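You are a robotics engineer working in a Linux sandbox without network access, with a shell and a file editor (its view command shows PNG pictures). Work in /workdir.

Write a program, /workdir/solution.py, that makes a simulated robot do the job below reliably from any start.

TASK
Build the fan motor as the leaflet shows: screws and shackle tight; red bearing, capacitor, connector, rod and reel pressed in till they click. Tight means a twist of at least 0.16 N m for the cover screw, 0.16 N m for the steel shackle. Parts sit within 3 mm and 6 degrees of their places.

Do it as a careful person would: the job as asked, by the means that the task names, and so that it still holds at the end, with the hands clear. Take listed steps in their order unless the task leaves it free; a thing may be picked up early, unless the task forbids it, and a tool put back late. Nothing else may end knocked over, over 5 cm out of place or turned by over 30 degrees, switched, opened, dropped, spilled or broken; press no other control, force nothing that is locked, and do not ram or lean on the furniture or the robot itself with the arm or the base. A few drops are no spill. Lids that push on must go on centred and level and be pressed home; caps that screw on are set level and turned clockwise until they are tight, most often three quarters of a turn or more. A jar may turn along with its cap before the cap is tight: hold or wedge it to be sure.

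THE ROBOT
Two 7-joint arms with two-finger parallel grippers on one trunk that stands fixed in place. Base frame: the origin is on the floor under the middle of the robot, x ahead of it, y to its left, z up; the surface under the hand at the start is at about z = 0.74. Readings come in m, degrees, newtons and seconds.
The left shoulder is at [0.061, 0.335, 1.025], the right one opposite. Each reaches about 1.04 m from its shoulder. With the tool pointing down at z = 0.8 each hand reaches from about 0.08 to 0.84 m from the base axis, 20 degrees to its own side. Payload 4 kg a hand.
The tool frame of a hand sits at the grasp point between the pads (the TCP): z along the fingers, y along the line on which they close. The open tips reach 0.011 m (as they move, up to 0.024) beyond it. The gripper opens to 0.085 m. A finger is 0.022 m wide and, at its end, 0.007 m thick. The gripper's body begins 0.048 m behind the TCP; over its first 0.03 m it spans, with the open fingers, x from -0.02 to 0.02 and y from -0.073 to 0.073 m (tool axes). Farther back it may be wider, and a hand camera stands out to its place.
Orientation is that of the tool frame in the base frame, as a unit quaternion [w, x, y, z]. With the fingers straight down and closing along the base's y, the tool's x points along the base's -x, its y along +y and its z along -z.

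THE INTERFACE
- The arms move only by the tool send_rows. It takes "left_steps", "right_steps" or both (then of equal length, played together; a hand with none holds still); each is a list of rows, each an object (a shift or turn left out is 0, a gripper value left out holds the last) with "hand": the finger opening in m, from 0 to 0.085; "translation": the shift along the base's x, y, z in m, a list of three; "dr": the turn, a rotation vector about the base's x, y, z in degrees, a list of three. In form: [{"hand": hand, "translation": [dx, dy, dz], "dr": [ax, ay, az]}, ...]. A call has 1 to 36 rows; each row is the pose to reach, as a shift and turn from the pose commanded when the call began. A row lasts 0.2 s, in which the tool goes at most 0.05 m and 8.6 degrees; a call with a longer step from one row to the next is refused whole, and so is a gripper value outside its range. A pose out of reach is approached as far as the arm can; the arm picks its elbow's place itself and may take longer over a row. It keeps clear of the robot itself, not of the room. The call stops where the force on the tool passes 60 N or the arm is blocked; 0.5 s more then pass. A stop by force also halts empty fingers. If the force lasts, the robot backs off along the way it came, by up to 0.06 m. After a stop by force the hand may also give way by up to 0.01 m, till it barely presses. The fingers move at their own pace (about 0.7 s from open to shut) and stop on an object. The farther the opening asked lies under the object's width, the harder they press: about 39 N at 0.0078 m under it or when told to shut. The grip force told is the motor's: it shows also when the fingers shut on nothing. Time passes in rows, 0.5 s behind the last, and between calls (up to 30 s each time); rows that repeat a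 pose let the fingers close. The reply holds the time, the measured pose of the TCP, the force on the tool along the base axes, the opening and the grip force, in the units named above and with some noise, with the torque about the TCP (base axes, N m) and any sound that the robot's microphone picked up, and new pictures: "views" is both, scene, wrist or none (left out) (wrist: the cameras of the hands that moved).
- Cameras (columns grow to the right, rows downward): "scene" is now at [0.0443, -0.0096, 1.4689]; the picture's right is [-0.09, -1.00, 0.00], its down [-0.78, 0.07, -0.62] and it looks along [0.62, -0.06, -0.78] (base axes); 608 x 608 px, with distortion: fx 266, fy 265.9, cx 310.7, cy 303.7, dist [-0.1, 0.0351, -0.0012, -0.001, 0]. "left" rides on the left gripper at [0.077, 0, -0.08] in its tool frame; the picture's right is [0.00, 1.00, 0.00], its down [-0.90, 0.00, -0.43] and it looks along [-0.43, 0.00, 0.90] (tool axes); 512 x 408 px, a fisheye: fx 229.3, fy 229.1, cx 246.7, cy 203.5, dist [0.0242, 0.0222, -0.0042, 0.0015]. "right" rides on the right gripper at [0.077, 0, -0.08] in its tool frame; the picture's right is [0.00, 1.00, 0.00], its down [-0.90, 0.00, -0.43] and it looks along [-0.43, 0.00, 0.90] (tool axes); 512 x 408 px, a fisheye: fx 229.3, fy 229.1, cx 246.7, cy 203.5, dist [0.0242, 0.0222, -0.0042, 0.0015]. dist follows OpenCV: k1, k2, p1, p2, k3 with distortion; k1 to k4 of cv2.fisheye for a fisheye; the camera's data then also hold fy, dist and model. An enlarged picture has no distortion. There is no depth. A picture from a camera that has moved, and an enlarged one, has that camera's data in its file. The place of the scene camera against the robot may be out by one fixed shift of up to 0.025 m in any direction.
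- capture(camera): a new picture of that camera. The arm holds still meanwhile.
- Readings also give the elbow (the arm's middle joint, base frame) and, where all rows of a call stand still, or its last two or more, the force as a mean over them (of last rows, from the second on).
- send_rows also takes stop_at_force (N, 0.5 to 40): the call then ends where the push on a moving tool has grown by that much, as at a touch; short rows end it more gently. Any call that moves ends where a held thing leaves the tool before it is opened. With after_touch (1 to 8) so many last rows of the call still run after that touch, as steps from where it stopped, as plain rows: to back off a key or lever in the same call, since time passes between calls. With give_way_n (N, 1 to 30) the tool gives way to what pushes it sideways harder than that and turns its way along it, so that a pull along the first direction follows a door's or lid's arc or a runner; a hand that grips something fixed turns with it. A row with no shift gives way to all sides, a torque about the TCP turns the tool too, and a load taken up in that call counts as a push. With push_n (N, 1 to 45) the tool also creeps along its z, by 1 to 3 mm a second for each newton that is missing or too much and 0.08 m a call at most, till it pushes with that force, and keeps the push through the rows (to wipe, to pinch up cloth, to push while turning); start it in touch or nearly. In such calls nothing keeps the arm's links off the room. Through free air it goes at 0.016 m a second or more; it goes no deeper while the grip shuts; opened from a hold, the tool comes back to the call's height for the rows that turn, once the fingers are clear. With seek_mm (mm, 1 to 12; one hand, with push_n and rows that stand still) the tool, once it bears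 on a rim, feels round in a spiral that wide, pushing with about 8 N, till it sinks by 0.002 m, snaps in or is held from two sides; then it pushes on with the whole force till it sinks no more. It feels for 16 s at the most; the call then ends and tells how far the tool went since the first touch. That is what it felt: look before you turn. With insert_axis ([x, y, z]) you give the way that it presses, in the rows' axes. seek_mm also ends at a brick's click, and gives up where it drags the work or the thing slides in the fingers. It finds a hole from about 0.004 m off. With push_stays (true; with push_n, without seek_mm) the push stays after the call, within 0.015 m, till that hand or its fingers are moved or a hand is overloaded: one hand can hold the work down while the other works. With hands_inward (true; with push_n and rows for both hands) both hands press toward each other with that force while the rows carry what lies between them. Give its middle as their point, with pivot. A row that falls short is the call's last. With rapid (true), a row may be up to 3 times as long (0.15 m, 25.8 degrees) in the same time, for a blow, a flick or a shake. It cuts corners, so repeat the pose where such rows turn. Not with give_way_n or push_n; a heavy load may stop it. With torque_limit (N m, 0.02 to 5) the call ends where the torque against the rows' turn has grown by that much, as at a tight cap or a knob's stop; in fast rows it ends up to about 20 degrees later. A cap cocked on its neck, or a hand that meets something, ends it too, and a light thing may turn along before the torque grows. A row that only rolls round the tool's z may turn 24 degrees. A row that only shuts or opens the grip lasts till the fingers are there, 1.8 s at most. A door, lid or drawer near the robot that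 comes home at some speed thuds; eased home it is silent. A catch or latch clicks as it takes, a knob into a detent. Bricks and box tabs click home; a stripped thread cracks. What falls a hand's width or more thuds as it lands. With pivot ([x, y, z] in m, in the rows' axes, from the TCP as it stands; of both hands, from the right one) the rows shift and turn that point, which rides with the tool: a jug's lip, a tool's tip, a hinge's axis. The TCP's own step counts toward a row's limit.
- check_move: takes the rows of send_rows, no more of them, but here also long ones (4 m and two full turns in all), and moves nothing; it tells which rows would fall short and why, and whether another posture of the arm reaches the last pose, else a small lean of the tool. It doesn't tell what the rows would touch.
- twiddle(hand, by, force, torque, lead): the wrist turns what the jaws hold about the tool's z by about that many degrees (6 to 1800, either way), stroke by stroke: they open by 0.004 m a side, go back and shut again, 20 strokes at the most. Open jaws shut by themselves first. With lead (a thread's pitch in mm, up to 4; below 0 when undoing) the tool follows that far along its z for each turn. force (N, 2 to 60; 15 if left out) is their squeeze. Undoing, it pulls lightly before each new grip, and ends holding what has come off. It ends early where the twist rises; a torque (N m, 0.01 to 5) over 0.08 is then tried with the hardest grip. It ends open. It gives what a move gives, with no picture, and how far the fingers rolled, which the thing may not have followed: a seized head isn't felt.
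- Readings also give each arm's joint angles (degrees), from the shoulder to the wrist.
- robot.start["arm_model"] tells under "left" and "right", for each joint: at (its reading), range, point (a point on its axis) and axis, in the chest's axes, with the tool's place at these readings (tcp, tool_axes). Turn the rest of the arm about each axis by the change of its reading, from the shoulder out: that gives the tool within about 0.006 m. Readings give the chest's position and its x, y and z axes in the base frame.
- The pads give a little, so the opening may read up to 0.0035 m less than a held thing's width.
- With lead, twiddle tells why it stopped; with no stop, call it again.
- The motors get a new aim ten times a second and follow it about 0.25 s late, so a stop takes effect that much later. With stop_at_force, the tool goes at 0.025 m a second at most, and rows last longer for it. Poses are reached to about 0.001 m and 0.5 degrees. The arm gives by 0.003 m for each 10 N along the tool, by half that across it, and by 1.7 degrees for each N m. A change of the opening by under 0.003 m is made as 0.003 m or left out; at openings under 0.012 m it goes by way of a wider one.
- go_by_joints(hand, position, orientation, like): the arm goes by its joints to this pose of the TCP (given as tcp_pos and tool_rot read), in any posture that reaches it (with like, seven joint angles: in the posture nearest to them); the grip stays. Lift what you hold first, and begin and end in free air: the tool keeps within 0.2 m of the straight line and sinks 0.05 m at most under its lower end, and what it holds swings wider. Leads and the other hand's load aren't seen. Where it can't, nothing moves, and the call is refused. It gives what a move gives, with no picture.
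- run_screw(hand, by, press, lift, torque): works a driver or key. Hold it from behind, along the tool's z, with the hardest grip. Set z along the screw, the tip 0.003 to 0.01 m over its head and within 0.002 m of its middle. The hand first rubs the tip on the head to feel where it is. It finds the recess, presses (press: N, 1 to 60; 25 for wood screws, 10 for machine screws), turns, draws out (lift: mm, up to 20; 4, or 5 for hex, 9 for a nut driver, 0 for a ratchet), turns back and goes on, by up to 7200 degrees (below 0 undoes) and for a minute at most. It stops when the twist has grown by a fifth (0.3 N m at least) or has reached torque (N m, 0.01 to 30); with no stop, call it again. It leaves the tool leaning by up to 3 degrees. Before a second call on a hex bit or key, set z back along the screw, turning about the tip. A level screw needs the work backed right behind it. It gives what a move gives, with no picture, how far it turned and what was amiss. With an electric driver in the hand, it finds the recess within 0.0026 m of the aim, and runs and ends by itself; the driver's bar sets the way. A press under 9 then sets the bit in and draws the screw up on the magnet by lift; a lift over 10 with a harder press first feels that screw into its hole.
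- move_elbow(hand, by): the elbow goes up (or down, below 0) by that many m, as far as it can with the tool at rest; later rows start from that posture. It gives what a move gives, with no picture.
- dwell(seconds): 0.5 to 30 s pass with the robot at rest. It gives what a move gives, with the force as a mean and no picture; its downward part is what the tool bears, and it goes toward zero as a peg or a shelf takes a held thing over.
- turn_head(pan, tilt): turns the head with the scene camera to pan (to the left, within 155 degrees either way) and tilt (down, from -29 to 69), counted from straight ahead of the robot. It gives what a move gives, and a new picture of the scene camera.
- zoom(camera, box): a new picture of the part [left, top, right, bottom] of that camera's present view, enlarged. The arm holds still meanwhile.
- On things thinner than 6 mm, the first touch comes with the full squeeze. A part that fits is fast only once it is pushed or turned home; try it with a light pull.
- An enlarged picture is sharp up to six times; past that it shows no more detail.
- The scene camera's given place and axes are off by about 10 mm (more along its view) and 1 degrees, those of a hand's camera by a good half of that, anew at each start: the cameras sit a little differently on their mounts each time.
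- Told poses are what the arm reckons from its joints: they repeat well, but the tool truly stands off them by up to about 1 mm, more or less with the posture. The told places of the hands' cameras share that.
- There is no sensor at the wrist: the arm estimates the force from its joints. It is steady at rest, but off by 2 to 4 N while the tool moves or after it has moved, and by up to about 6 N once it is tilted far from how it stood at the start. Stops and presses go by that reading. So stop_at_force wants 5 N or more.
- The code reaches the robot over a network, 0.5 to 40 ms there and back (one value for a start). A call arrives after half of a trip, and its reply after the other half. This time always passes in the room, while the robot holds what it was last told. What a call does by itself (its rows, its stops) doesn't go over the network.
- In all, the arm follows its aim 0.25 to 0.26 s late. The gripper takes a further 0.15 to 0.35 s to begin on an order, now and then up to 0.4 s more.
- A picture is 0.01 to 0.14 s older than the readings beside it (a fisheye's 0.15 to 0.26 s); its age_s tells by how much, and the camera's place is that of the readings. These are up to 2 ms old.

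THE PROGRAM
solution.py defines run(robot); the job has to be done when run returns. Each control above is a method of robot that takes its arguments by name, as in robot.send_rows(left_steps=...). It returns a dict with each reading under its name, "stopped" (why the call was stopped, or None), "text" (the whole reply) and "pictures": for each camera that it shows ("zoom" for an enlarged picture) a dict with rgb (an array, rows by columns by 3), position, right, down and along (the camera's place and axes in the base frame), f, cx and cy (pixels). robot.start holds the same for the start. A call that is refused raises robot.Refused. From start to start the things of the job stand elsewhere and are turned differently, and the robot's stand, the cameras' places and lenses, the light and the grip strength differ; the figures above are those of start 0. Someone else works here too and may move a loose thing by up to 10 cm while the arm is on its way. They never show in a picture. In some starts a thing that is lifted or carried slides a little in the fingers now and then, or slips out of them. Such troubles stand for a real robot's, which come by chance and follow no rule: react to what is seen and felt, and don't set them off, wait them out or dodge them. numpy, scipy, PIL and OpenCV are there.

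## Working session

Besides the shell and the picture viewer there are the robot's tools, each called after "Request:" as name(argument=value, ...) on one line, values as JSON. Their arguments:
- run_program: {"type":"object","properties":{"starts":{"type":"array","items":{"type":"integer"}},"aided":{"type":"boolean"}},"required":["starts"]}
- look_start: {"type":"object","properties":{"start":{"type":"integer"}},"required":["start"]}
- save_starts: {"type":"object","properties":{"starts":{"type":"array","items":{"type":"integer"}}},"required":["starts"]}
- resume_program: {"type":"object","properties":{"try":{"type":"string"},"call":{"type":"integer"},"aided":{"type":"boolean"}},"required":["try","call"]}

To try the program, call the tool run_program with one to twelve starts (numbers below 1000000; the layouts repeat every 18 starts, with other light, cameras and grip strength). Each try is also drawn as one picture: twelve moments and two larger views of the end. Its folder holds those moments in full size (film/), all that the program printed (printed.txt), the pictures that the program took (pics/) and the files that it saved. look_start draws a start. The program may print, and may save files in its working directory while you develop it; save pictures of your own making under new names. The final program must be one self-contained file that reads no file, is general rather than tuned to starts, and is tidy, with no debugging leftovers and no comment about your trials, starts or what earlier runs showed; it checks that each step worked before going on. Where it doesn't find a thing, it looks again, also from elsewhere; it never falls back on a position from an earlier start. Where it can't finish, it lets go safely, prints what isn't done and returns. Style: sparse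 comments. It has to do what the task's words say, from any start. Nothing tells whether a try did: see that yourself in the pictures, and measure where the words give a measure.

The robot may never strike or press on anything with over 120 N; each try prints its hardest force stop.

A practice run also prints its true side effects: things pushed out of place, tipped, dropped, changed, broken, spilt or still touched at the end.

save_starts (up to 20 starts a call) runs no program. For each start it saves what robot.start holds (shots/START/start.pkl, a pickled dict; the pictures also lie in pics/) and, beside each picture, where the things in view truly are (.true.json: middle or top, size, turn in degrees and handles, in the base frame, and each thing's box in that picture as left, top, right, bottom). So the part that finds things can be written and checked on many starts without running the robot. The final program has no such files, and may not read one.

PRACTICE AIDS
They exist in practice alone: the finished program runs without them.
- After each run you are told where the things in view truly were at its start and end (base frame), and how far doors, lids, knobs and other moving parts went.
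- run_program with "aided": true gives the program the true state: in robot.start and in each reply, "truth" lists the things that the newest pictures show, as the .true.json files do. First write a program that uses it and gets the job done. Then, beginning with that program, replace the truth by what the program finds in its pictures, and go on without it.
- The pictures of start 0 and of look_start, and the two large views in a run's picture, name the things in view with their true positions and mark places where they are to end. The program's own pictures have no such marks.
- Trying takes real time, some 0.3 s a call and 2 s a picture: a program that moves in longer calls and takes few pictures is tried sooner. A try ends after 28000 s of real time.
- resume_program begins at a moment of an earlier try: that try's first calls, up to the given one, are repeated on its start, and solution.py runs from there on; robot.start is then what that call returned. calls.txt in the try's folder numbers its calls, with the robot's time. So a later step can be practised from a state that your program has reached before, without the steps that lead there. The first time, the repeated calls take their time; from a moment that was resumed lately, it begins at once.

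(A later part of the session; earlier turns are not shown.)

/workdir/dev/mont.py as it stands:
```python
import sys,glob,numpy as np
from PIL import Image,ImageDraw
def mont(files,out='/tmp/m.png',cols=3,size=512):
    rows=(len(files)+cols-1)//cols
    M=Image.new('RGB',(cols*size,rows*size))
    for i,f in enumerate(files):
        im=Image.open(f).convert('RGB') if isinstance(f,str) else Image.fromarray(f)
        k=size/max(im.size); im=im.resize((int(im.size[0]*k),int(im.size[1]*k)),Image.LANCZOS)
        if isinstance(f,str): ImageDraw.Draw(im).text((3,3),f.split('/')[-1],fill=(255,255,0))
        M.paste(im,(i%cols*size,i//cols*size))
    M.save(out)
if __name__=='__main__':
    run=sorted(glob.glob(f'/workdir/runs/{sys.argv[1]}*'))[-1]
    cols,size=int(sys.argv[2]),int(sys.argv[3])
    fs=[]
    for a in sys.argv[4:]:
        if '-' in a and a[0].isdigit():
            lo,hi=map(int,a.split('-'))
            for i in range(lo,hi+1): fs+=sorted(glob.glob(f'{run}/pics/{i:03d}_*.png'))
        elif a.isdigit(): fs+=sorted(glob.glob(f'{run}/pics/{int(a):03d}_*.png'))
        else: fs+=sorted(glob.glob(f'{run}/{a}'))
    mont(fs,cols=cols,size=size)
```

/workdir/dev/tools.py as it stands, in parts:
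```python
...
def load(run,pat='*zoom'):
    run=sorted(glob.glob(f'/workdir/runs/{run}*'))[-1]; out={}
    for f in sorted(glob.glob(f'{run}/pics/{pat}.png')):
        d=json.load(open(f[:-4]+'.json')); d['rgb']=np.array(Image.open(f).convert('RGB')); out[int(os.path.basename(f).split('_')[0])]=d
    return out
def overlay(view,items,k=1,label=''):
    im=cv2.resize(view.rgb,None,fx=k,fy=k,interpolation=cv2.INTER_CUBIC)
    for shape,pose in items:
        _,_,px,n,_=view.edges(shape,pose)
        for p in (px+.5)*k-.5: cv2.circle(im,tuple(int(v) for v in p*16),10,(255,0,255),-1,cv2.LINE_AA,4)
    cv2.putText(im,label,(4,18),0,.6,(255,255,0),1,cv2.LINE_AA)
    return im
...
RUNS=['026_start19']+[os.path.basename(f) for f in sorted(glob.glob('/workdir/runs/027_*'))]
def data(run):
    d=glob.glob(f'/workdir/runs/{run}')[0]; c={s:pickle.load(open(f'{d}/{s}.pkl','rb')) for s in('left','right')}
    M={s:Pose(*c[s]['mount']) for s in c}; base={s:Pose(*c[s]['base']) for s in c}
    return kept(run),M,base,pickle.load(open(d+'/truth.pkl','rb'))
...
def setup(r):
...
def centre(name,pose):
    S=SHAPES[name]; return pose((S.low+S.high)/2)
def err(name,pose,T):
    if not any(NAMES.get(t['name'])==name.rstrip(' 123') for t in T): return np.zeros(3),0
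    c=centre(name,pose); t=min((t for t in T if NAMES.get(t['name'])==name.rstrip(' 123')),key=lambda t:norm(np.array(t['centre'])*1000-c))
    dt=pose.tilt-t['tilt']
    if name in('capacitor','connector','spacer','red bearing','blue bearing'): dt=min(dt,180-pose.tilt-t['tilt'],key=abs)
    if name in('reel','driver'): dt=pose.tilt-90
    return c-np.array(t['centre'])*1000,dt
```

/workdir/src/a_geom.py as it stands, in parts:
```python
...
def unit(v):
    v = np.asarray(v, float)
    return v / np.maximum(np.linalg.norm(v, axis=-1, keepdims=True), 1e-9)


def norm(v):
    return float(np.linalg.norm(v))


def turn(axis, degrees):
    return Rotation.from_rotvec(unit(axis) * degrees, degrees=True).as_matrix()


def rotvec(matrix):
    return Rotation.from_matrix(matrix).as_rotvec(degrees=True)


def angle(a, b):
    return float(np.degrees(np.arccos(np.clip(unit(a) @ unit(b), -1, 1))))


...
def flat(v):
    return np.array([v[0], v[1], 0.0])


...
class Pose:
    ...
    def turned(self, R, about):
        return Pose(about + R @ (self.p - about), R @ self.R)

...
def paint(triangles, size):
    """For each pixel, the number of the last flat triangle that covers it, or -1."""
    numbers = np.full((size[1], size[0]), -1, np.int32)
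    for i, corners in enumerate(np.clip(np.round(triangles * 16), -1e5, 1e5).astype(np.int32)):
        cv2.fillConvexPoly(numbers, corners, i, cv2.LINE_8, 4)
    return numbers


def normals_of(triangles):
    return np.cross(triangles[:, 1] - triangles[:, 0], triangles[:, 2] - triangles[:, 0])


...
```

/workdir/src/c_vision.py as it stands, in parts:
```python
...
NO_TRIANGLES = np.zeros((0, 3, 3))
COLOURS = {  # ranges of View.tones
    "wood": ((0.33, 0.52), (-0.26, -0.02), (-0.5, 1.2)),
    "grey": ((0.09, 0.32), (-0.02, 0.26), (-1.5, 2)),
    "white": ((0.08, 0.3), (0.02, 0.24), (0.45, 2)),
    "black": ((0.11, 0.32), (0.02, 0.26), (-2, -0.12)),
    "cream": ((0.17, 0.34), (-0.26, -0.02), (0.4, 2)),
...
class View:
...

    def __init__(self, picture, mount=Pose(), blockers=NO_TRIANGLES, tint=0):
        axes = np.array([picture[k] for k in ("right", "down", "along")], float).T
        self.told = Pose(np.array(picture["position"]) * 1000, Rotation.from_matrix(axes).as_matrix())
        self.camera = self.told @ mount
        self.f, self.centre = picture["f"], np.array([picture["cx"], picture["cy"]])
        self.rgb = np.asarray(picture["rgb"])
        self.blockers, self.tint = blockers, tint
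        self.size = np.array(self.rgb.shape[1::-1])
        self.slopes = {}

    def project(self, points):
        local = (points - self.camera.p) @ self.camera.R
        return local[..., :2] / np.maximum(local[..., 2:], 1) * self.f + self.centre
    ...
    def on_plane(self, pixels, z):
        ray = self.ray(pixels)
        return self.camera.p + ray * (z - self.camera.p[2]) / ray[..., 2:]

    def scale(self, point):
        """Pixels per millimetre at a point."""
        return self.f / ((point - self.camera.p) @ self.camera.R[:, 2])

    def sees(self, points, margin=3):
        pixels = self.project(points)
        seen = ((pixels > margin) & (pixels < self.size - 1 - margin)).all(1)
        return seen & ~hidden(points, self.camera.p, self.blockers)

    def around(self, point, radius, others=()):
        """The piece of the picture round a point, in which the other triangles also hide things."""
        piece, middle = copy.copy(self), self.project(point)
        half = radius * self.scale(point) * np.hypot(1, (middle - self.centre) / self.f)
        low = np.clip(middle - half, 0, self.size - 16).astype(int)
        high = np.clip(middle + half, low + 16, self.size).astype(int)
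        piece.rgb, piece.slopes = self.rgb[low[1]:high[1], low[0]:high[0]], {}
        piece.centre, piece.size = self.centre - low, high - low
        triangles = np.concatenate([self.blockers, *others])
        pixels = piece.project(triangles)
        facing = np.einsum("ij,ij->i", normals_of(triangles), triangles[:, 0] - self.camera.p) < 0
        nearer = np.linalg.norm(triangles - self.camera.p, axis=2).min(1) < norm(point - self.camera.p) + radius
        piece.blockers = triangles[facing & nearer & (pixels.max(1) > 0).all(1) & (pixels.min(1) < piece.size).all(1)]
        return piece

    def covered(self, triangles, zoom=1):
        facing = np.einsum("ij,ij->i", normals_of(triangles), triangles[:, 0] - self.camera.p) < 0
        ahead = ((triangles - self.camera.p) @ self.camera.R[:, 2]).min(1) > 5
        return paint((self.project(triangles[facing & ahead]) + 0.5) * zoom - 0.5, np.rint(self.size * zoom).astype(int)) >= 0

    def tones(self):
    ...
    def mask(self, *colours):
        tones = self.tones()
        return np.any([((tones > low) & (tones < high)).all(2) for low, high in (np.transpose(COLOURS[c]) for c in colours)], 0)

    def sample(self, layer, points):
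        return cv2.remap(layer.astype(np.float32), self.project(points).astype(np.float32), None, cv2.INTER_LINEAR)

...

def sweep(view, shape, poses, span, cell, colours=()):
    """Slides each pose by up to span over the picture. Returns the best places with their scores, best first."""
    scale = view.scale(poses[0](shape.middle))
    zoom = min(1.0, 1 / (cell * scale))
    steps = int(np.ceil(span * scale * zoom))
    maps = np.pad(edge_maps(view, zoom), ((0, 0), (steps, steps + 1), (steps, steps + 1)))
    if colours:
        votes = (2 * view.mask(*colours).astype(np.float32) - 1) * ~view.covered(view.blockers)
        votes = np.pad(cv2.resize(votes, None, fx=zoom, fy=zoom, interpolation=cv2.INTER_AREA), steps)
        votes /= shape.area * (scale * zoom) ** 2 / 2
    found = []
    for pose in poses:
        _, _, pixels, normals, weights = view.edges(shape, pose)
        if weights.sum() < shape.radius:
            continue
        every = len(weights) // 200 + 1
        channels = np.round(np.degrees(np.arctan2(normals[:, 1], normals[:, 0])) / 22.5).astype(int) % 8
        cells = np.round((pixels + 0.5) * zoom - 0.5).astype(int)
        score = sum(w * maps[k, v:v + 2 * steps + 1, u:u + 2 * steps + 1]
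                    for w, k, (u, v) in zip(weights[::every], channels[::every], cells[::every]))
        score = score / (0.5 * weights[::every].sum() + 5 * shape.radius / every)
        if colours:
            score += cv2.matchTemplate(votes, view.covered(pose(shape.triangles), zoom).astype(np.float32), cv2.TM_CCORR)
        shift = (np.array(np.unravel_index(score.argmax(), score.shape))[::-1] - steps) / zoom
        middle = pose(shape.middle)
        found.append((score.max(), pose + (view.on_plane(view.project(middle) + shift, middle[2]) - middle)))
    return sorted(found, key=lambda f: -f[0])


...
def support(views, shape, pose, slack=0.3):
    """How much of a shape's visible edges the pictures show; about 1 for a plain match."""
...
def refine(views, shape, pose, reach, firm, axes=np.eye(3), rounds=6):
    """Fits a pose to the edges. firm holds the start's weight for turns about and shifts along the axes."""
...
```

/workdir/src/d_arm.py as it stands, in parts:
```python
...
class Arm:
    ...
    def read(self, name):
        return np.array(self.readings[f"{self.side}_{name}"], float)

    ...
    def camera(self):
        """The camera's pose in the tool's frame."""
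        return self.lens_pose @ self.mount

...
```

```bash
cd /workdir; cut -c1-190 runs/023_start3/printed.txt | tail -32; cut -c1-190 runs/024_start3/printed.txt | tail -16
```

```text
every row is in reach
L [433.9   8.2 944.1] F [ 1.9  2.3 -0.6] T [-0.14 -0.12 -0.34] w 44.9 0.0 None []
[ 23.1  49.7  28.7 121.6 -95.6  98.9 -13.7] [0.36 0.21 1.29]
  look rod [434.64 -89.75 830.5 ] d [0.24 0.05 0.  ] tilt 0.00 yaw -0.00 sup 0.52
  settle [-0.34 -0.05  0.14] [-0.12  0.4  -0.02]
hold [435.2 -79.9 926.2] F [4.5 1.4 0. ] T [-0.17 -0.06 -0.38] w 20.5 35.9 None []
R [ 434.8  -89.4 1003. ] F [-1.5  0.6  1.4] T [-0.06  0.04  0.04] w 28.8 28.7 None 
[ 434.6  -90.4 1002.1] [-1.7  0.6  0.5] -0.08 -0.32 92 stopped in row 9 (right hand): the torque grew by  [(' rod', -103.0, 0.831), ('ckle', -88.0, 0.956)] []
[ 434.6  -89.9 1002.1] [-0.3 -1.  -0.6] 0.38 -0.63 89 None [(' rod', -104.0, 0.831), ('ckle', -91.0, 0.956)] []
[ 434.6  -90.  1002. ] [-0.2 -0.3  0.4] 0.37 -0.63 84 None [(' rod', -104.0, 0.831), ('ckle', -96.0, 0.956)] []
[ 434.5  -89.3 1002.1] [-1.   0.4 -0.1] 0.53 -0.76 79 None [(' rod', -109.0, 0.83), ('ckle', -101.0, 0.956)] []
[ 434.7  -88.9 1002.2] [-1.9  1.5 -0.1] 0.49 -0.54 74 None [(' rod', -114.0, 0.83), ('ckle', -106.0, 0.956)] []
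[ 434.4  -89.3 1002.2] [-0.3  1.8  0.6] 0.5 -0.5 69 None [(' rod', -119.0, 0.83), ('ckle', -111.0, 0.956)] []
[ 434.7  -89.2 1002.2] [-0.9  1.4  0.5] 0.2 -0.49 64 None [(' rod', -124.0, 0.83), ('ckle', -116.0, 0.956)] []
[ 0.04  0.1  -0.29]
push 10 [ 435.6  -89.9 1011. ] F [-0.6  0.8  8.6] T [-0.13  0.05  0.06] w 33.2 36.0 None []
[ 0.84  0.5  -0.49]
   T rubber reel [0.435, -0.09, 0.995] -90.0 0 [0.979, 1.012]
push 15 [ 435.6  -90.1 1010.8] F [-0.8  1.4 15.4] T [-0.18  0.08  0.03] w 33.2 35.3 None []
[ 0.84  0.3  -0.69]
   T rubber reel [0.435, -0.09, 0.995] -90.0 0 [0.978, 1.012]
push 20 [ 435.9  -89.9 1010.8] F [-1.2  0.7 19.6] T [-0.12  0.1   0.06] w 33.2 35.5 None ['heard: snap']
[ 1.14  0.5  -0.69]
   T rubber reel [0.436, -0.09, 0.995] -90.0 0 [0.978, 1.012]
push 30 [ 437.3  -89.9 1010.6] F [-1.5  0.  29.3] T [-0.09  0.18  0.02] w 33.2 35.9 None []
[ 2.54  0.5  -0.89]
   T rubber reel [0.437, -0.09, 0.995] -90.0 0 [0.978, 1.012]
  look reel [417.37 -88.96 997.64] d [1.14 0.23 2.74] tilt 90.00 yaw 0.10 sup 0.55
   T steel shackle [0.434, -0.09, 0.981] -91.0 0 [0.956, 1.006]
   T rubber reel [0.434, -0.09, 0.996] -90.0 0 [0.979, 1.013]
```

```bash
cd /workdir; for r in 014 015 017 019 022 023 024; do echo "== $r"; tail -n +2 runs/${r}_start3/solution.py | cut -c1-260; done
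```

```text
== 014
def run(robot):
    L,R=arms(robot)
    rel=np.array([-1.5,-.3,182]); head=np.array([349.5,-89,794])
    L.move(L.aim+Z*8); settle(L,Pose(head+Z*5-L.aim.R@rel,L.aim.R)); print(L.read('joint angles'),L.readings.get("left joints allow a turn about the tool's z of"))
    keep('tip',L,L.view(head+Z*5,25)); truth(L,'driver','screw')
    for i in range(3):
        t=time.time(); r=L.call('run_screw',hand='left',by=3600,press=10,lift=4,torque=0.25); say('run',L,r); print(time.time()-t,r['t'],L.pose.R[:,2],L.pose(rel))
        keep('tip',L,L.view(head+Z*5,25)); truth(L,'driver','screw','cover')
        if 'twist' in str(r['stopped']) or 'tight' in str(r['stopped']) or 'recess' in str(r['stopped']): break
== 015
def run(robot):
    L,R=arms(robot); A=R; Rm=tool_turn(90)
    d=Pose((337,-467,765),turn(X,1.5)@np.c_[-Z,-X,Y]*1)
    d=look(R,'driver',d,reach=3,firm=(1,1e3,0,0,0,1e3))
    g=d((0,0,124)); G=Pose(np.r_[g[:2],756+finger_tip(28)],Rm)
    R.move(G+Z*30); R.move(G,step=10,stop_at_force=10); say('grip',R,R.grip(15)); rel=R.pose.inv()@d
    say('up',R,R.move(R.aim+Z*180,Pose((400,-30,1000),tool_turn(90,unit([0,1,-1])))))
    d=R.pose@rel; ax=d.R[:,2]; H=lambda d:Pose(d((0,0,180)),tool_turn(180,-d.R[:,2]))
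    say('L',L,L.move(Pose((400,250,1120),tool_turn(180)),H(d)+ax*50,width=55)); print(L.read('joint angles'),L.read('elbow'))
    def both(d):
        bl=np.concatenate([a.pose(hand_triangles(a.width)) for a in (L,R)])
        v=keep('driver',L,L.view(d((0,0,140)),60,bl)); q=refine([v],SHAPES['driver'],d,5,(0,3,3,3,0,0),9); LOG[-1]['fit']=(q.p,q.R); pickle.dump(LOG[-1],open(f'k{len(LOG):03d}.pkl','wb'))
        print('d',q.p-d.p,q((0,0,180))-d((0,0,180)),support([v],SHAPES['driver'],q)); return q
    d=both(d); truth(L,'driver'); print(d((0,0,102)))
    L.move(H(d)+ax*15); settle(L,H(d)); d=both(d); settle(L,H(d))
    say('L grip',L,L.grip(0)); say('R',R); say('R open',R,R.grip(55)); say('L',L)
    rel=L.pose.inv()@d; print(rel.p)
    Rm=tool_turn(90,turn(X,45)@-Z); g=R.aiming(np.array([420,0,1040.]),260,Rm)
    R.move(R.aim-R.aim.R[:,2]*90,g-Y*60)
    L.move(Pose((420,0,1130),tool_turn(180))); truth(L,'driver')
    d=look(L,'driver',L.pose@rel,reach=4,firm=(.1,.1,1e3,0,0,1),rad=70,at=L.pose((0,0,100))); rel=L.pose.inv()@d; print(rel.p,rel((0,0,180)))
    for yaw in (90,180,270,360):
        L.move(Pose((420,0,1130),tool_turn(yaw))); print(L.read('joint angles'))
        d=look(R,'driver',L.pose@rel,[],reach=4,firm=(1e3,0,1e3,0,1e3,0)); q=L.pose.inv()@d; print(q.p,q((0,0,180)))
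    R.move(Pose((400,-400,1080),tool_turn(180))); L.move(Pose((420,0,1130),tool_turn(180)))
== 017
def run(robot):
    L,R=arms(robot)
    rel=np.array([-1.4,-1.1,180.3]); head=np.array([349.5,-89,794]); Rm=tool_turn(180)
    s=look(L,'screw',Pose(head-Z*16),reach=2,firm=(1e4,1e4,1e4,0,0,1e4),rad=20); head=s.p+Z*16
    P=lambda yaw,z:Pose(np.r_[head[:2],z]-tool_turn(yaw)@rel,tool_turn(yaw))
    y0=265; top=794
    L.move(P(180,top+10),P(y0,top+10)); settle(L,P(y0,top+2)); print(L.read('joint angles'))
    for i in range(11):
        t=time.time()
        L.send([P(y0,z) for z in (top-1,top-3,top-5,top-5)]); a=(L.pose(rel)-np.r_[head[:2],0],L.read('wrist_force'),L.read('torque')[2])
        r=L.send([P(y0-22.9*k,top-5-.05*k) for k in range(1,13)],torque_limit=.3)
        y=tool_yaw(L.pose.R); print(i,*a,'|',L.pose(rel)-np.r_[head[:2],0],L.read('wrist_force'),L.read('torque')[2],round(y,1),r['stopped'],L.read('joint angles')[6],round(time.time()-t,1),r['t']); 
        if 'heard' in r['text']: print(r['text'])
        print('     ',[(x['yaw'],x['foot_top_z']) for x in L.readings['truth'] if x['name']=='cover screw' and abs(x['centre'][0]-.35)<.01])
        if r['stopped']: break
        top-=.6
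        L.send([P(y0-275,top),P(y0-275,top+3)]+[P(y0-275+22.9*k,top+3) for k in range(1,13)]+[P(y0,top+2)])
        if i%3==0: keep('tip',L,L.view(head,20))
    keep('tip',L,L.view(head,20)); truth(L,'screw')
== 019
def run(robot):
    L,R=arms(robot)
    rel=np.array([-1.4,-1.1,180.3]); head=np.array([349.6,-88.7,794])
    P=lambda yaw,z:Pose(np.r_[head[:2],z]-tool_turn(yaw)@rel,tool_turn(yaw))
    y0=265; L.aim=P(y0-200,782.5)
    for k in range(26,42):
        r=L.send([P(y0-8*k+4,782.5),P(y0-8*k,782.5)]+[P(y0-8*k,782.5)]*3)
        print(8*k,round((y0-tool_yaw(L.pose.R))%360,1),L.pose(rel)-np.r_[head[:2],0],L.read('wrist_force')[2],L.read('torque')[2],round(L.width,1),[(x['yaw'],x['foot_top_z'][1]) for x in L.readings['truth'] if (x['name']=='cover screw' and abs(x['centre'][0]-.
    print(r['text'])
== 022
def run(robot):
    L,R=arms(robot); A=R
    L.move(L.aim+Z*30,Pose((400,400,1080),tool_turn(180)))
    A.move(Pose((420,-89,1030),tool_turn(180)),width=40)
    v=keep('rod',A,A.view(np.array([434,-90,950.]),40)); rod=refine([v],SHAPES['rod'],Pose((434.3,-89.7,830.5)),3,(1e3,1e3,1,0,0,1e3)); print(rod.p)
    rel=job(A,'shackle',Pose((394,-445,752.4)),22,29,Pose(rod.p+Z*133),6,yaw=270,high=1070,depth=3)
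    keep('x',A,A.view(rod.p+Z*140,40))
    axis=(A.pose@rel).p; z=A.pose.p[2]; print(A.read('joint angles'))
    P=lambda yaw,z:Pose(np.r_[axis[:2],z]-tool_turn(yaw)@flat(rel.p),tool_turn(yaw))
    y0=tool_yaw(A.pose.R)
    for i in range(5):
        r=A.send([P(y0-22.5*k,z-1-.1*k) for k in range(1,9)]+[P(y0-180,z-1.8)],torque_limit=.25); z=A.pose.p[2]
        print(i,A.pose.p,A.read('wrist_force'),A.read('torque')[2],round(tool_yaw(A.pose.R)),r['stopped'],[(x['name'][-4:],x['yaw'],x['foot_top_z'][0],x['tilt']) for x in A.readings['truth'] if x['name'][-3:] in('kle','rod','opy','tor')],r['t'])
        if r['stopped']: break
        A.grip(54); A.send([P(y0-180+22.5*k,z) for k in range(1,9)]+[P(y0,z)]); A.grip(20)
== 023
def run(robot):
    L,R=arms(robot); A=R
    axis=np.array([434.4,-89.8,0]); rel=np.array([0.5,1.5,0]); z=A.pose.p[2]; axis=flat(A.pose.p); y0=270
    H=Pose((434.4,-89.8,924),tool_turn(-90,unit([0,-1,-.2]))); H=H-H.R[:,2]*10
    print(robot.check_move(left_steps=L.rows(L.aim,L.route([H-H.R[:,2]*90,H],90,12)))['text'])
    say('L',L,L.move(H-H.R[:,2]*90,width=45)); print(L.read('joint angles'),L.read('elbow'))
    rod=look(L,'rod',Pose((434.4,-89.8,830.5)),reach=4,firm=(1e3,1e3,1,0,1,1e3),at=np.array([434,-90,935.]),rad=50)
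    H=Pose(np.r_[rod.p[:2],924],H.R)-H.R[:,2]*10
    L.move(H,step=20); settle(L,H); say('hold',L,L.grip(0)); say('R',R)
    P=lambda yaw,z:Pose(np.r_[axis[:2],z],tool_turn(yaw))
    info=lambda r:print(A.pose.p,A.read('wrist_force'),A.read('torque')[2],L.read('torque')[2],round(tool_yaw(A.pose.R)),r['stopped'] and r['stopped'][:50],[(x['name'][-4:],x['yaw'],x['foot_top_z'][0]) for x in A.readings['truth'] if x['name'][-4:] in('ckle','
    for i in range(6):
        r=A.send([P(y0-22.5*k,z-1-.1*k) for k in range(1,9)]+[P(y0-180,z-1.8)],torque_limit=.2); z=A.pose.p[2]; info(r)
        if r['stopped']: break
        A.grip(54); A.send([P(y0-180+22.5*k,z) for k in range(1,9)]+[P(y0,z)]); A.grip(20)
    keep('x',L,L.view(np.array([434,-90,955.]),35))
    y=tool_yaw(A.pose.R)
    for k in range(1,7): info(A.send([P(y-5*k,z)]*2))
== 024
def run(robot):
    L,R=arms(robot); A=R
    R.grip(54); R.move(R.aim+Z*60); L.grip(45); L.move(L.aim-L.aim.R[:,2]*90,Pose((400,400,1080),tool_turn(180)))
    sh=look(A,'shackle',Pose((434.5,-89.6,956),turn(Z,-1)),reach=3,firm=(1e3,1e3,0,0,0,1e3))
    S=SHAPES['reel']; reel=Pose((394-18,-390,769),turn(Y,90)); Rm=tool_turn(180)
    g=lambda q:Pose(q(S.middle)+Z*(finger_tip(33)-7),Rm)
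    A.move(Pose((394,-390,1070),Rm),g(reel)+Z*70,width=50); reel=look(A,'reel',reel,reach=3,firm=(1e3,1e3,0,0,0,1e3))
    A.move(g(reel)+Z*5,step=20); settle(A,g(reel),sway=(1,1,.5)); say('grip',A,A.grip(22)); rel=A.pose.inv()@reel
    goal=sh@Pose((-18,0,38.9),turn(Y,90))
    A.move(A.aim+Z*40,step=20); A.move(Pose((394,-390,1070),Rm),goal@rel.inv()+Z*45)
    held=look(A,'reel',A.pose@rel,firm=(.1,1e3,.1,0,0,1)); rel=A.pose.inv()@held
    sh=look(A,'shackle',sh,[('reel',held)],reach=2,firm=(1e3,1e3,0,0,0,1e3)); goal=sh@Pose((-18,0,38.9),turn(Y,90))
    G=goal@rel.inv(); settle(A,G+Z*32); say('ins',A,A.move(G-Z*1,step=5,stop_at_force=7)); print(A.pose.p-G.p); keep('x',A,A.view(sh.p+Z*40,35))
    for f in (10,15,20,30): say(f'push {f}',A,A.send([A.aim]*5,push_n=f)); print(A.pose.p-G.p); truth(A,'reel')
    A.grip(50); A.move(A.aim+Z*50); look(A,'reel',goal,[('shackle',sh)],firm=(.1,1e3,.1,0,0,0)); truth(A,'reel','shackle')
```

```bash
cd /workdir; cut -c1-150 runs/019_start3/printed.txt | head -16; grep -h -i -m3 "press\|push\|shut" runs/00[3-7]_start3/solution.py | cut -c1-220 | head; python3 - <<'E'
import pickle
s=pickle.load(open('/workdir/shots/3/start.pkl','rb')); print([k for k in s]); print({k:v for k,v in s['pictures']['scene'].items() if k!='rgb'})
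E
```

```text
208 207.4 [  0.74  -0.66 786.91] 6.7 0.25 29.7 [] []
216 215.1 [  0.4   -0.56 786.9 ] 6.7 0.27 29.7 [] []
224 223.1 [  0.31  -0.05 786.9 ] 5.4 0.32 29.7 [] []
232 231.0 [  0.71   1.03 786.81] 7.1 0.37 29.7 [] []
240 238.8 [  0.35   2.17 786.7 ] 5.6 0.31 29.7 [] []
248 246.7 [  0.4    2.58 786.6 ] 6.9 0.52 29.3 [] []
256 254.7 [  0.4    2.21 786.6 ] 6.6 0.4 29.3 [] []
264 262.5 [  0.08   2.15 786.7 ] 6.9 0.51 29.3 [] []
272 270.4 [  0.14   2.45 786.7 ] 7.5 0.64 29.3 [] []
280 278.6 [  0.12   2.38 786.69] 7.3 0.62 29.7 [] []
288 285.8 [  0.39   2.81 786.69] 9.7 0.8 29.7 [] []
296 293.8 [  0.21   2.35 786.59] 8.2 1.08 29.9 [] []
304 301.8 [  1.33   5.03 786.3 ] 5.3 0.74 29.9 [] []
312 309.9 [  2.35   5.23 786.1 ] 6.5 0.95 30.4 [] []
320 317.9 [  3.73   6.47 785.71] 6.8 0.77 30.8 [] []
328 326.2 [  3.45   5.95 785.5 ] 4.7 0.75 30.8 [] []
    for f in (10,20,30,40): say(f'push {f}',R,R.send([{}]*6,push_n=f))
['stopped', 'text', 't', 'left_tcp_pos', 'left_tool_rot', 'left_wrist_force', 'left_torque', 'left_gripper_width', 'left_grasp_force', 'left_joint angles', 'left_elbow', 'right_tcp_pos', 'right_tool_rot', 'right_wrist_force', 'right_torque', 'right_gripper_width', 'right_grasp_force', 'right_joint angles', 'right_elbow', 'chest position', 'chest axes', 'head pan, tilt', 'pictures', 'arm_model']
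{'position': array([ 0.0426, -0.0089,  1.4667]), 'right': array([-0.0892, -0.996 ,  0.    ]), 'down': array([-0.7908,  0.0708, -0.6079]), 'along': array([ 0.6055, -0.0542, -0.794 ]), 'f': 314.9, 'cx': 310.7, 'cy': 303.7, 'fy': 314.8, 'dist': array([-0.1   ,  0.0351, -0.0012, -0.001 ,  0.    ]), 'model': 'radial', 'age_s': 0.086}
```

```bash
cd /workdir; python3 - <<'E'
import re
s=open('src/c_vision.py').read()
s=s.replace('''        self.slopes = {}

    def project''','''        self.slopes = {}
        self.votes = None

    def project''')
s=s.replace('''        nearer = np.linalg.norm(triangles - self.camera.p, axis=2).min(1) < norm(point - self.camera.p) + radius
        piece.blockers = triangles[facing & nearer & (pixels.max(1) > 0).all(1) & (pixels.min(1) < piece.size).all(1)]''','''        piece.blockers = triangles[facing & (pixels.max(1) > 0).all(1) & (pixels.min(1) < piece.size).all(1)]''')
s=s.replace('''        return paint((self.project(triangles[facing & ahead]) + 0.5) * zoom - 0.5, np.rint(self.size * zoom).astype(int)) >= 0
''','''        pixels = self.project(triangles[facing & ahead])
        pixels = pixels[(pixels.max(1) > 0).all(1) & (pixels.min(1) < self.size).all(1)]
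        return paint((pixels + 0.5) * zoom - 0.5, np.rint(self.size * zoom).astype(int)) >= 0
''')
s=s.replace('''        return np.any([((tones > low) & (tones < high)).all(2) for low, high in (np.transpose(COLOURS[c]) for c in colours)], 0)
''','''        ranges = [np.transpose(COLOURS[colour]) for colour in colours]
        mask = np.any([((tones > low) & (tones < high)).all(2) for low, high in ranges], 0)
        return cv2.morphologyEx(mask.astype(np.uint8), cv2.MORPH_OPEN, np.ones((3, 3), np.uint8)) > 0
''')
s=s.replace("def sweep(view, shape, poses, span, cell, colours=()):","def sweep(view, shape, poses, span, cell):")
s=s.replace('''    if colours:
        votes = (2 * view.mask(*colours).astype(np.float32) - 1) * ~view.covered(view.blockers)
        votes = np.pad(cv2.resize(votes, None,''','''    if view.votes is not None:
        votes = np.pad(cv2.resize(view.votes, None,''')
s=s.replace('''        if colours:
            score +=''','''        if view.votes is not None:
            score +=''')
open('src/c_vision.py','w').write(s)
E
cat > src/e_bench.py <<'E'
# ---------------------------------------------------------------- the bench

TIPS = [np.array([turn(turn(Z, a) @ X, by) for a in range(0, 360, 30)]) for by in (6, 2, 0.6)]


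class Relief:
    """Heights on a grid of millimetres."""

    def __init__(self, corner, heights):
        self.corner, self.heights = corner, heights
        self.wider = {}

    @staticmethod
    def of(triangles):
        normals = unit(normals_of(triangles))
        order = np.argsort(triangles[..., 2].mean(1))
        order = order[normals[order, 2] > 0.02]
        triangles, normals = triangles[order], normals[order]
        corner = np.floor(triangles[..., :2].min((0, 1))).astype(int)
        cells = triangles[..., 1::-1] - corner[::-1]
        numbers = paint(cells, (cells.max((0, 1)) + 2).astype(int))
        x, y = np.indices(numbers.shape) + corner[:, None, None]
        a, b, c = (np.c_[-normals[:, :2], np.einsum("ij,ij->i", normals, triangles[:, 0])] / normals[:, 2:]).T
        heights = np.minimum(a[numbers] * x + b[numbers] * y + c[numbers], triangles[..., 2].max(1)[numbers])
        return Relief(corner, np.where(numbers < 0, 0, heights).astype(np.float32))

    def raised(self, patches):
        heights = self.heights.copy()
        for patch in patches:
            low = patch.corner - self.corner
            high = low + patch.heights.shape
            if (low >= 0).all() and (high <= heights.shape).all():
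                piece = heights[low[0]:high[0], low[1]:high[1]]
                np.maximum(piece, patch.heights, out=piece)
        return Relief(self.corner, heights)

    def widened(self, by):
        if by not in self.wider:
            disc = (np.hypot(*np.mgrid[-by:by + 1, -by:by + 1]) <= by + 0.3).astype(np.uint8)
            self.wider[by] = Relief(self.corner, cv2.dilate(self.heights, disc))
        return self.wider[by]

    def at(self, points):
        rows, columns = (np.clip((points[..., k] - float(self.corner[k] - 0.5)).astype(np.int32), 0, size - 1)
                         for k, size in enumerate(self.heights.shape))
        return self.heights.ravel()[rows * self.heights.shape[1] + columns]

    def gap(self, points):
        """How far each cloud of points could sink."""
        return (points[..., 2] - self.at(points)).min(-1)

    def is_level(self, place, radius):
        return np.ptp(self.at(place + np.mgrid[-1:1:15j, -1:1:15j, 0:1].reshape(3, -1).T * radius)) < 1

    def rest(self, shape, R, place):
        """The pose into which a thing tips while its middle stays over a place."""
        points = shape.skin - shape.middle
        place = flat(place)
        gap = self.gap(points @ R.T + place)
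        for tips in TIPS:
            for _ in range(8):
                gaps = self.gap(points @ (tips @ R).transpose(0, 2, 1) + place)
                if gaps.max() < gap + 0.01:
                    break
                R, gap = tips[gaps.argmax()] @ R, gaps.max()
        return Pose(place - gap * Z - R @ shape.middle, R)


class Bench:
    """What is known of the things on the table."""

    def __init__(self, board):
        self.places = {"board": board}
        self.patches = {}
        table = np.full((1300, 1700), board.p[2] - 12, np.float32)
        # The room may end right behind the table's ends.
        table[:, :170] = table[:, -60:] = 1600
        self.table = Relief(board.p[:2].astype(int) - (600, 850), table)
        self.floor = NO_TRIANGLES

    @property
    def board(self):
        return self.places["board"]

    def find_front_edge(self, views):
        """Marks what lies beyond the table's front edge."""
        grid = self.board(np.mgrid[-165:-320:-1, -380:380:10, -12:-11].transpose(1, 2, 3, 0)[:, :, 0])
        wood = np.max([view.sample(view.mask("wood"), grid) for view in views], 0).mean(1)
        edge = -163 - np.flatnonzero(wood >= 0.5 * wood.max())[-1]
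        tiles = [box(edge - 400, edge, y, y + 100, -13, -12) for y in range(-800, 800, 100)]
        self.floor = self.board(np.concatenate([tile.triangles for tile in tiles]))

    def triangles(self, *without):
        """All that may hide a thing. The board is taken a little low, so that it hides nothing that lies on it."""
        return [(pose - 1.5 * Z * (name == "board"))(SHAPES[name].triangles)
                for name, pose in self.places.items() if name not in without]

    def relief(self, *without):
        for name, pose in self.places.items():
            if self.patches.get(name, (None,))[0] is not pose:
                self.patches[name] = pose, Relief.of((pose - 8 * X * (name == "leaflet"))(SHAPES[name].triangles))
        return self.table.raised(self.patches[name][1] for name in self.places if name not in without)
E
cat > src/f_find.py <<'E'
# ---------------------------------------------------------------- finding things

STANDING, ON_SIDE, ON_BACK, OVERTURNED = np.eye(3), turn(Y, 90), turn(X, 90), turn(Y, 180)

# Colours (the first one is searched for), the radii of that patch, and each resting face with its range of yaw.
Looks = namedtuple("Looks", "colours radii faces")
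LOOKS = {
    "cover": Looks(("cream",), (0, 80), ((STANDING, 120),)),
    "stator": Looks(("copper", "grey"), (25, 58), ((STANDING, 1),)),
    "canopy": Looks(("brown", "dark brown"), (0, 50), ((STANDING, 1), (ON_SIDE, 360))),
    "ring": Looks(("white", "grey"), (60, 75), ((STANDING, 1),)),
    "bracket": Looks(("white", "grey"), (0, 42), ((STANDING, 360),)),
    "rod": Looks(("dark brown", "brown", "grey"), (0, 14), ((STANDING, 1), (ON_SIDE, 360))),
    "driver": Looks(("black", "copper", "grey"), (0, 17), ((ON_SIDE, 360),)),
    "capacitor": Looks(("yellow",), (0, 17), ((STANDING, 180), (ON_BACK, 180), (ON_SIDE, 180))),
    "connector": Looks(("green", "brass"), (0, 12), ((STANDING, 180), (ON_BACK, 180), (ON_SIDE, 180))),
    "red bearing": Looks(("red", "grey"), (8, 14), ((STANDING, 1), (ON_SIDE, 180))),
    "blue bearing": Looks(("blue", "grey"), (9, 15), ((STANDING, 1), (ON_SIDE, 180))),
    "spacer": Looks(("brass",), (6, 12), ((STANDING, 1), (ON_SIDE, 180))),
    "reel": Looks(("black", "grey"), (0, 14), ((ON_SIDE, 180),)),
    "shackle": Looks(("grey",), (0, 17), ((STANDING, 180), (ON_SIDE, 360), (ON_BACK, 360), (OVERTURNED, 180))),
    **dict.fromkeys(SCREWS, Looks(("grey",), (0, 5), ((ON_SIDE, 360), (OVERTURNED, 1)))),
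}
LIKELY = 0.4


def likeness(piece, name, pose):
    """How well a pose explains the edges and the colours of a picture; about 1 for a plain match."""
    inside, coloured = piece.covered(pose(SHAPES[name].triangles)) & (piece.votes != 0), piece.votes > 0
    near = cv2.distanceTransform((~inside).astype(np.uint8), cv2.DIST_L2, 3) < 7 * piece.scale(pose.p)
    overlap = (inside & coloured).sum() / ((inside | coloured & near).sum() + 1)
    return (min(support([piece], SHAPES[name], pose, 0.4), 1.3) + overlap) / 2


class Finder:
    def __init__(self, bench):
        self.bench = bench

    def explained(self, view, name, by_all):
        """The pixels whose colour tells nothing about a thing: other things, or only those of its colours."""
        colours = set(LOOKS[name].colours)
        others = [pose(SHAPES[other].triangles) for other, pose in self.bench.places.items()
                  if other not in (name, "board")
                  and (by_all or other == "leaflet" or other in LOOKS and colours & set(LOOKS[other].colours))]
        floor = self.bench.floor if LOOKS[name].colours[0] in ("grey", "black", "white", "cream") else NO_TRIANGLES
        covered = view.covered(np.concatenate([view.hand, floor, *others]))
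        return cv2.dilate(covered.astype(np.uint8), np.ones((5, 5), np.uint8)) > 0

    def sightings(self, views, name, by_all):
        """Places where the views show an unexplained patch of the thing's colour, best first."""
        (inner, outer), middle = LOOKS[name].radii, self.bench.board.p
        cell, found, places = max(1, outer / 14), [], []
        reach = int((1.5 * outer + 4) / cell)
        r = np.hypot(*np.mgrid[-reach:reach + 1, -reach:reach + 1]) * cell
        core = (r >= inner) & (r <= outer)
        kernel = (core - 0.35 * ((r > 1.15 * outer + 2) & (r < reach * cell) | (r < 0.8 * inner))) / core.sum()
        z = middle[2] + min(SHAPES[name].middle[2], LOOKS[name].radii[1], 35)
        for view in views:
            corners = view.on_plane([(0, 0), (0, view.size[1]), (view.size[0], 0), view.size], z)[:, :2]
            low, high = np.clip([corners.min(0), corners.max(0)], middle[:2] - (350, 660), middle[:2] + (450, 660))
            if min(high - low) < 20:
                continue
            grid = np.mgrid[low[0]:high[0]:cell, low[1]:high[1]:cell, z:z + 1].transpose(1, 2, 3, 0)[:, :, 0]
            patch = view.mask(LOOKS[name].colours[0]) & ~self.explained(view, name, by_all)
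            response = cv2.filter2D(view.sample(patch, grid), -1, kernel, borderType=cv2.BORDER_CONSTANT)
            peaks = (response > 0.15) & (response == cv2.dilate(response, np.ones((reach, reach), np.uint8)))
            found += [(value, place, view) for value, place in zip(response[peaks], grid[peaks])]
        for _, place, view in sorted(found, key=lambda f: -f[0]):
            if all(norm(place - other) > 0.6 * outer + 5 for other in places):
                places.append(place)
        return places

    def rests(self, name, place, ground):
        """The poses in which a thing may lie at about a place."""
        shape, poses = SHAPES[name], []
        level = ground.is_level(place, shape.radius + 3)
        for face, span in LOOKS[name].faces:
            for yaw in range(0, span, 12):
                if level and yaw:
                    poses.append(poses[-1].turned(turn(Z, 12), poses[-1](shape.middle)))
                    continue
                tried = []
                for shift in [0 * X] if level else [0 * X, 6 * X, -6 * X, 6 * Y, -6 * Y]:
                    pose = ground.rest(shape, turn(Z, yaw) @ face, place + shift)
                    if all(angle(pose.R[2], other.R[2]) > 7 or abs(pose.p[2] - other.p[2]) > 4 for other in tried):
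                        tried.append(pose)
                poses += tried
        holes = self.bench.board(STRIP_HOLES) if name in SCREWS else []
        return poses + [Pose(hole) for hole in holes if norm(flat(hole - place)) < 12]

    def piece(self, view, name, place, span):
        piece = view.around(place, SHAPES[name].radius + span + 4, self.bench.triangles(name))
        piece.votes = (2 * piece.mask(*LOOKS[name].colours).astype(np.float32) - 1) * ~self.explained(piece, name, False)
        return piece

    def best_pieces(self, views, name, place, span):
        """The best piece of picture from each of the two best standpoints."""
        radius = min(SHAPES[name].radius, 95)
        probes = place + radius * np.array([turn(Z, a) @ X * r for a in range(0, 360, 45) for r in (0.4, 1)])
        others, ranked, chosen = self.bench.triangles(name), [], []
        for view in views:
            if view.sees(probes).mean() > 0.4:
                shown = view.around(place, radius + 10, others).sees(probes).mean()
                ranked.append((shown ** 4 * view.scale(place) * unit(view.camera.p - place)[2] ** 3, shown, view))
        for _, shown, view in sorted(ranked, key=lambda r: -r[0]):
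            if not chosen or shown > 0.8 and norm(view.camera.p - chosen[0].camera.p) > 50:
                chosen.append(view)
        return [self.piece(view, name, place, span) for view in chosen[:2]]

    def fit(self, pieces, name, place, span, guesses=()):
        """The likeness and the pose of a thing within span of a place in the first piece."""
        shape, ground, first, best = SHAPES[name], self.bench.relief(name), pieces[0], (0, None)
        poses = [pose + flat(first.on_plane(first.project(place), pose(shape.middle)[2]) - pose(shape.middle))
                 for pose in self.rests(name, place, ground)]
        ranked = sweep(first, shape, poses + list(guesses), span, np.clip(shape.radius / 25, 0.4, 2))
        for _, pose in ranked[:8]:
            pose = refine([first], shape, pose, 1 + shape.radius / 25, (1e3, 1e3, 0, 0, 0, 1e3), rounds=4)
            rested = refine([first], shape, ground.rest(shape, pose.R, pose(shape.middle)), 1.5,
                            (1e3, 1e3, 0, 0, 0, 1e3), rounds=4)
            in_hole = name in SCREWS and pose.tilt < 5
            misplaced = 0 if in_hole else min(norm(rested(shape.middle) - pose(shape.middle)), 10)
            for candidate, penalty in ((pose, 0.015 * misplaced), (rested, 0))[:2 - in_hole]:
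                fits = [candidate] + [refine([piece], shape, candidate, 2.5, (1e3, 1e3, 1e3, 0, 0, 1e3), rounds=4)
                                      for piece in pieces[1:]]
                scores = [likeness(piece, name, fit) for piece, fit in zip(pieces, fits)]
                score = np.average(scores, weights=(2, 1)[:len(scores)]) - penalty
                best = max(best, (score, candidate), key=lambda b: b[0])
        return best

    def find(self, views, name, by_all=True, avoid=()):
        """Looks for a thing in the views and notes where it is."""
        self.bench.places.pop(name, None)
        span, best = 6 + 0.3 * SHAPES[name].radius, (LIKELY, None)
        places = [p for p in self.sightings(views, name, by_all) if all(norm(flat(p - q)) > 12 for q in avoid)]
        for place in places[:8]:
            pieces = self.best_pieces(views, name, place, span)
            best = max(best, self.fit(pieces, name, place, span) if pieces else best, key=lambda b: b[0])
            if best[0] > 0.7:
                break
        if best[1] is not None:
            self.bench.places[name] = best[1]
        return best[0]
E
sed -i 's/        self.blockers, self.tint = blockers, tint/        self.hand, self.blockers, self.tint = hand, hand, tint/; s/def __init__(self, picture, mount=Pose(), blockers=NO_TRIANGLES, tint=0):/def __init__(self, picture, mount=Pose(), hand=NO_TRIANGLES, tint=0):/' src/c_vision.py
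cat > /tmp/t4.py <<'E'
import sys; sys.path.insert(0,'dev')
from tools import *
from multiprocessing import Pool
def one(r):
    K,T,B,wide,tiles=setup(r); F=Finder(B); out=[]; ims=[]; sc={}; t0=time.time()
    for name in LOOKS:
        s=F.find(wide+tiles,name); q=B.places.get(name)
        if q is None: out.append(f'{name} none'); sc[name]=0; continue
        d,dt=err(name,q,T); sc[name]=s; S=SHAPES[name]
        if norm(d)>4.5 or abs(dt)>10 or name in sys.argv[3:]:
            out.append(f'{name} {s:.2f} {d.round()} {dt:.0f}')
            c=centre(name,q)-d*(norm(d)<20); v=max((v for v in wide+tiles if v.sees(c[None],15).all()),key=lambda v:v.scale(c)*-unit(c-v.camera.p)[2],default=wide[0]).around(c,S.radius+12,B.triangles(name))
            k=256/max(v.size); a=overlay(v,[(S,q)],k,r[-2:]+name); ims+=[a]
    return f"{r[-2:]} {time.time()-t0:.0f}s "+' '.join('%.0f'%(100*v) for v in sc.values())+' || '+'; '.join(out),ims
with Pool(2) as p: R=p.map(one,RUNS[int(sys.argv[1]):int(sys.argv[2])])
for t,_ in R: print(t)
mont(sum((a for _,a in R),[])[:48],cols=6,size=220)
E
OMP_NUM_THREADS=1 python3 /tmp/t4.py 0 13
```

```text
19 32s 109 67 81 92 91 57 50 77 67 83 103 74 83 58 52 48 47 || 
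20 38s 104 62 88 86 89 50 49 73 55 85 92 76 62 54 40 0 0 || shackle 0.54 [-5.  0.  1.] 0; screw 2 none; screw 3 none
22 33s 110 77 90 94 99 59 50 87 71 95 99 94 68 70 52 53 0 || screw 3 none
23 34s 112 82 91 90 103 60 51 92 69 95 94 90 74 70 57 49 47 || 
24 39s 107 81 79 97 103 54 51 76 52 88 85 93 66 68 53 51 0 || screw 3 none
25 32s 109 60 92 93 99 56 49 76 65 95 103 76 69 59 54 54 0 || screw 3 none
26 31s 105 73 93 99 96 58 51 79 66 0 101 72 71 87 56 54 42 || red bearing none; screw 3 0.42 [ 50. 297.   1.] 2
27 34s 102 72 90 87 94 50 49 72 65 83 90 73 66 63 53 50 41 || stator 0.72 [-0.  4. -4.] 0; canopy 0.90 [-1.  4. -1.] -0; screw 3 0.41 [-12.   0.  -0.] 2
29 33s 106 79 89 90 98 56 49 73 67 90 79 59 66 56 55 50 0 || stator 0.79 [-1.  5. -2.] 0; canopy 0.89 [-2.  6.  1.] -1; red bearing 0.90 [-0.  6.  1.] 0; screw 3 none
30 37s 109 69 96 95 100 58 50 78 64 88 86 80 69 61 67 46 43 || 
31 34s 110 70 95 80 92 61 51 86 70 96 89 87 71 76 58 55 53 || 
32 26s 111 83 81 90 102 57 51 95 87 96 78 105 69 88 67 56 54 || 
35 33s 109 81 96 88 101 57 51 72 58 87 86 86 65 55 56 54 0 || screw 3 none
```

```bash
cd /workdir; cat > /tmp/t5.py <<'E'
import sys; sys.path.insert(0,'dev')
from tools import *
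for r in RUNS:
    K,M,base,T=data(r)
    print(r[-2:],*[f"{s[0]} {base[s].p} y{base[s].yaw:.1f} m{M[s].p} r{rotvec(M[s].R)} |" for s in M])
ims=[]
for r in ('027_start20','027_start22','027_start24','027_start25','027_start29','027_start35','027_start26'):
    K,T,B,wide,tiles=setup(r); F=Finder(B)
    for name in list(LOOKS)[:7]: F.find(wide+tiles,name)
    for p,n in [(B.board(STRIP_HOLES[1]),'screw 1')] if r[-2:]!='26' else [(np.array(t['centre'])*1000,'red bearing') for t in T if t['name']=='red bearing']:
        v=max(tiles,key=lambda v:v.sees(p[None],30).all()*v.scale(p)).around(p,55)
        ims+=[v.rgb,np.dstack([v.mask(LOOKS[n].colours[0]).astype(np.uint8)*255]*3)]
mont(ims,cols=6,size=220)
E
OMP_NUM_THREADS=1 python3 /tmp/t5.py
```

```text
19 l [383.51 110.31 752.74] y-0.3 m[-3.46 -2.21 -3.48] r[-0.33 -0.19  0.04] | r [383.26 109.88 753.36] y-0.2 m[-1.32  1.31 -4.05] r[-0.32 -0.03  0.3 ] |
20 l [434.21  59.89 753.18] y0.4 m[0.86 0.53 3.43] r[ 0.63  0.26 -0.28] | r [433.49  59.68 752.79] y0.4 m[  1.27  -3.87 -13.07] r[ 0.42 -0.11 -1.22] |
22 l [384.18 -90.37 752.44] y-0.2 m[-0.3  -0.47  2.63] r[ 0.45 -0.3  -0.2 ] | r [384.85 -89.98 752.38] y-0.3 m[4.61 5.27 5.93] r[-0.24  0.31  0.34] |
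23 l [483.97   9.41 752.07] y0.4 m[-4.48  3.63  1.8 ] r[-0.21  0.58  0.08] | r [484.05  10.94 752.96] y0.2 m[ -0.06  -1.92 -14.49] r[ 0.26 -0.16  0.48] |
24 l [483.59 -90.67 751.94] y-0.2 m[-6.    1.72  1.34] r[ 0.22 -0.4   0.78] | r [484.16 -90.76 752.82] y0.5 m[-1.22 -4.33  1.76] r[-0.34  0.64 -0.62] |
25 l [434.31   9.77 752.25] y0.6 m[-2.31  1.71  8.2 ] r[ 0.28 -0.16 -0.32] | r [434.2   10.41 752.7 ] y-0.0 m[  6.12  -0.7  -13.58] r[-0.44 -0.56 -0.39] |
26 l [583.15 -40.68 751.96] y0.0 m[-0.72 -1.75  8.44] r[-0.17  0.59 -0.13] | r [583.64 -40.94 752.31] y-0.1 m[ 4.72 -0.21 -7.58] r[ 0.33 -0.32  0.34] |
27 l [533.56  11.36 751.18] y0.6 m[ -3.5    1.51 -14.19] r[-0.26  0.63  0.06] | r [532.39  10.24 753.24] y0.5 m[-1.    0.6  -7.73] r[ 0.35 -0.19  0.11] |
29 l [434.26 -38.99 752.57] y0.8 m[ 0.99 -3.87 -5.55] r[-0.34 -0.02 -1.01] | r [433.86 -39.52 752.56] y0.3 m[-5.27 -2.72 -9.92] r[ 0.04 -0.07 -0.38] |
30 l [383.52  10.28 752.26] y-0.6 m[ 3.5  -2.53 -0.84] r[-0.34 -0.84  0.89] | r [384.06  10.38 752.73] y0.0 m[2.17 1.26 1.6 ] r[-0.12  0.15  0.78] |
31 l [434.09  59.68 752.1 ] y0.5 m[ 3.78  0.58 -0.82] r[ 0.6  -0.06 -0.4 ] | r [434.77  59.94 752.41] y-0.1 m[ -1.28   3.84 -15.94] r[ 0.33  0.13 -0.36] |
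32 l [484.49  11.27 752.2 ] y-0.2 m[ 3.22  2.68 -6.4 ] r[-0.04  0.11  0.22] | r [483.14  11.75 753.3 ] y-0.0 m[-1.19  0.74 -8.13] r[-0.77  0.2  -0.07] |
35 l [483.57 -90.88 751.73] y-0.4 m[ 0.87 -0.24 18.87] r[-0.37 -0.54  0.29] | r [483.92 -90.42 752.4 ] y0.3 m[-4.41 -1.63 11.29] r[-0.09 -0.29 -1.41] |
```

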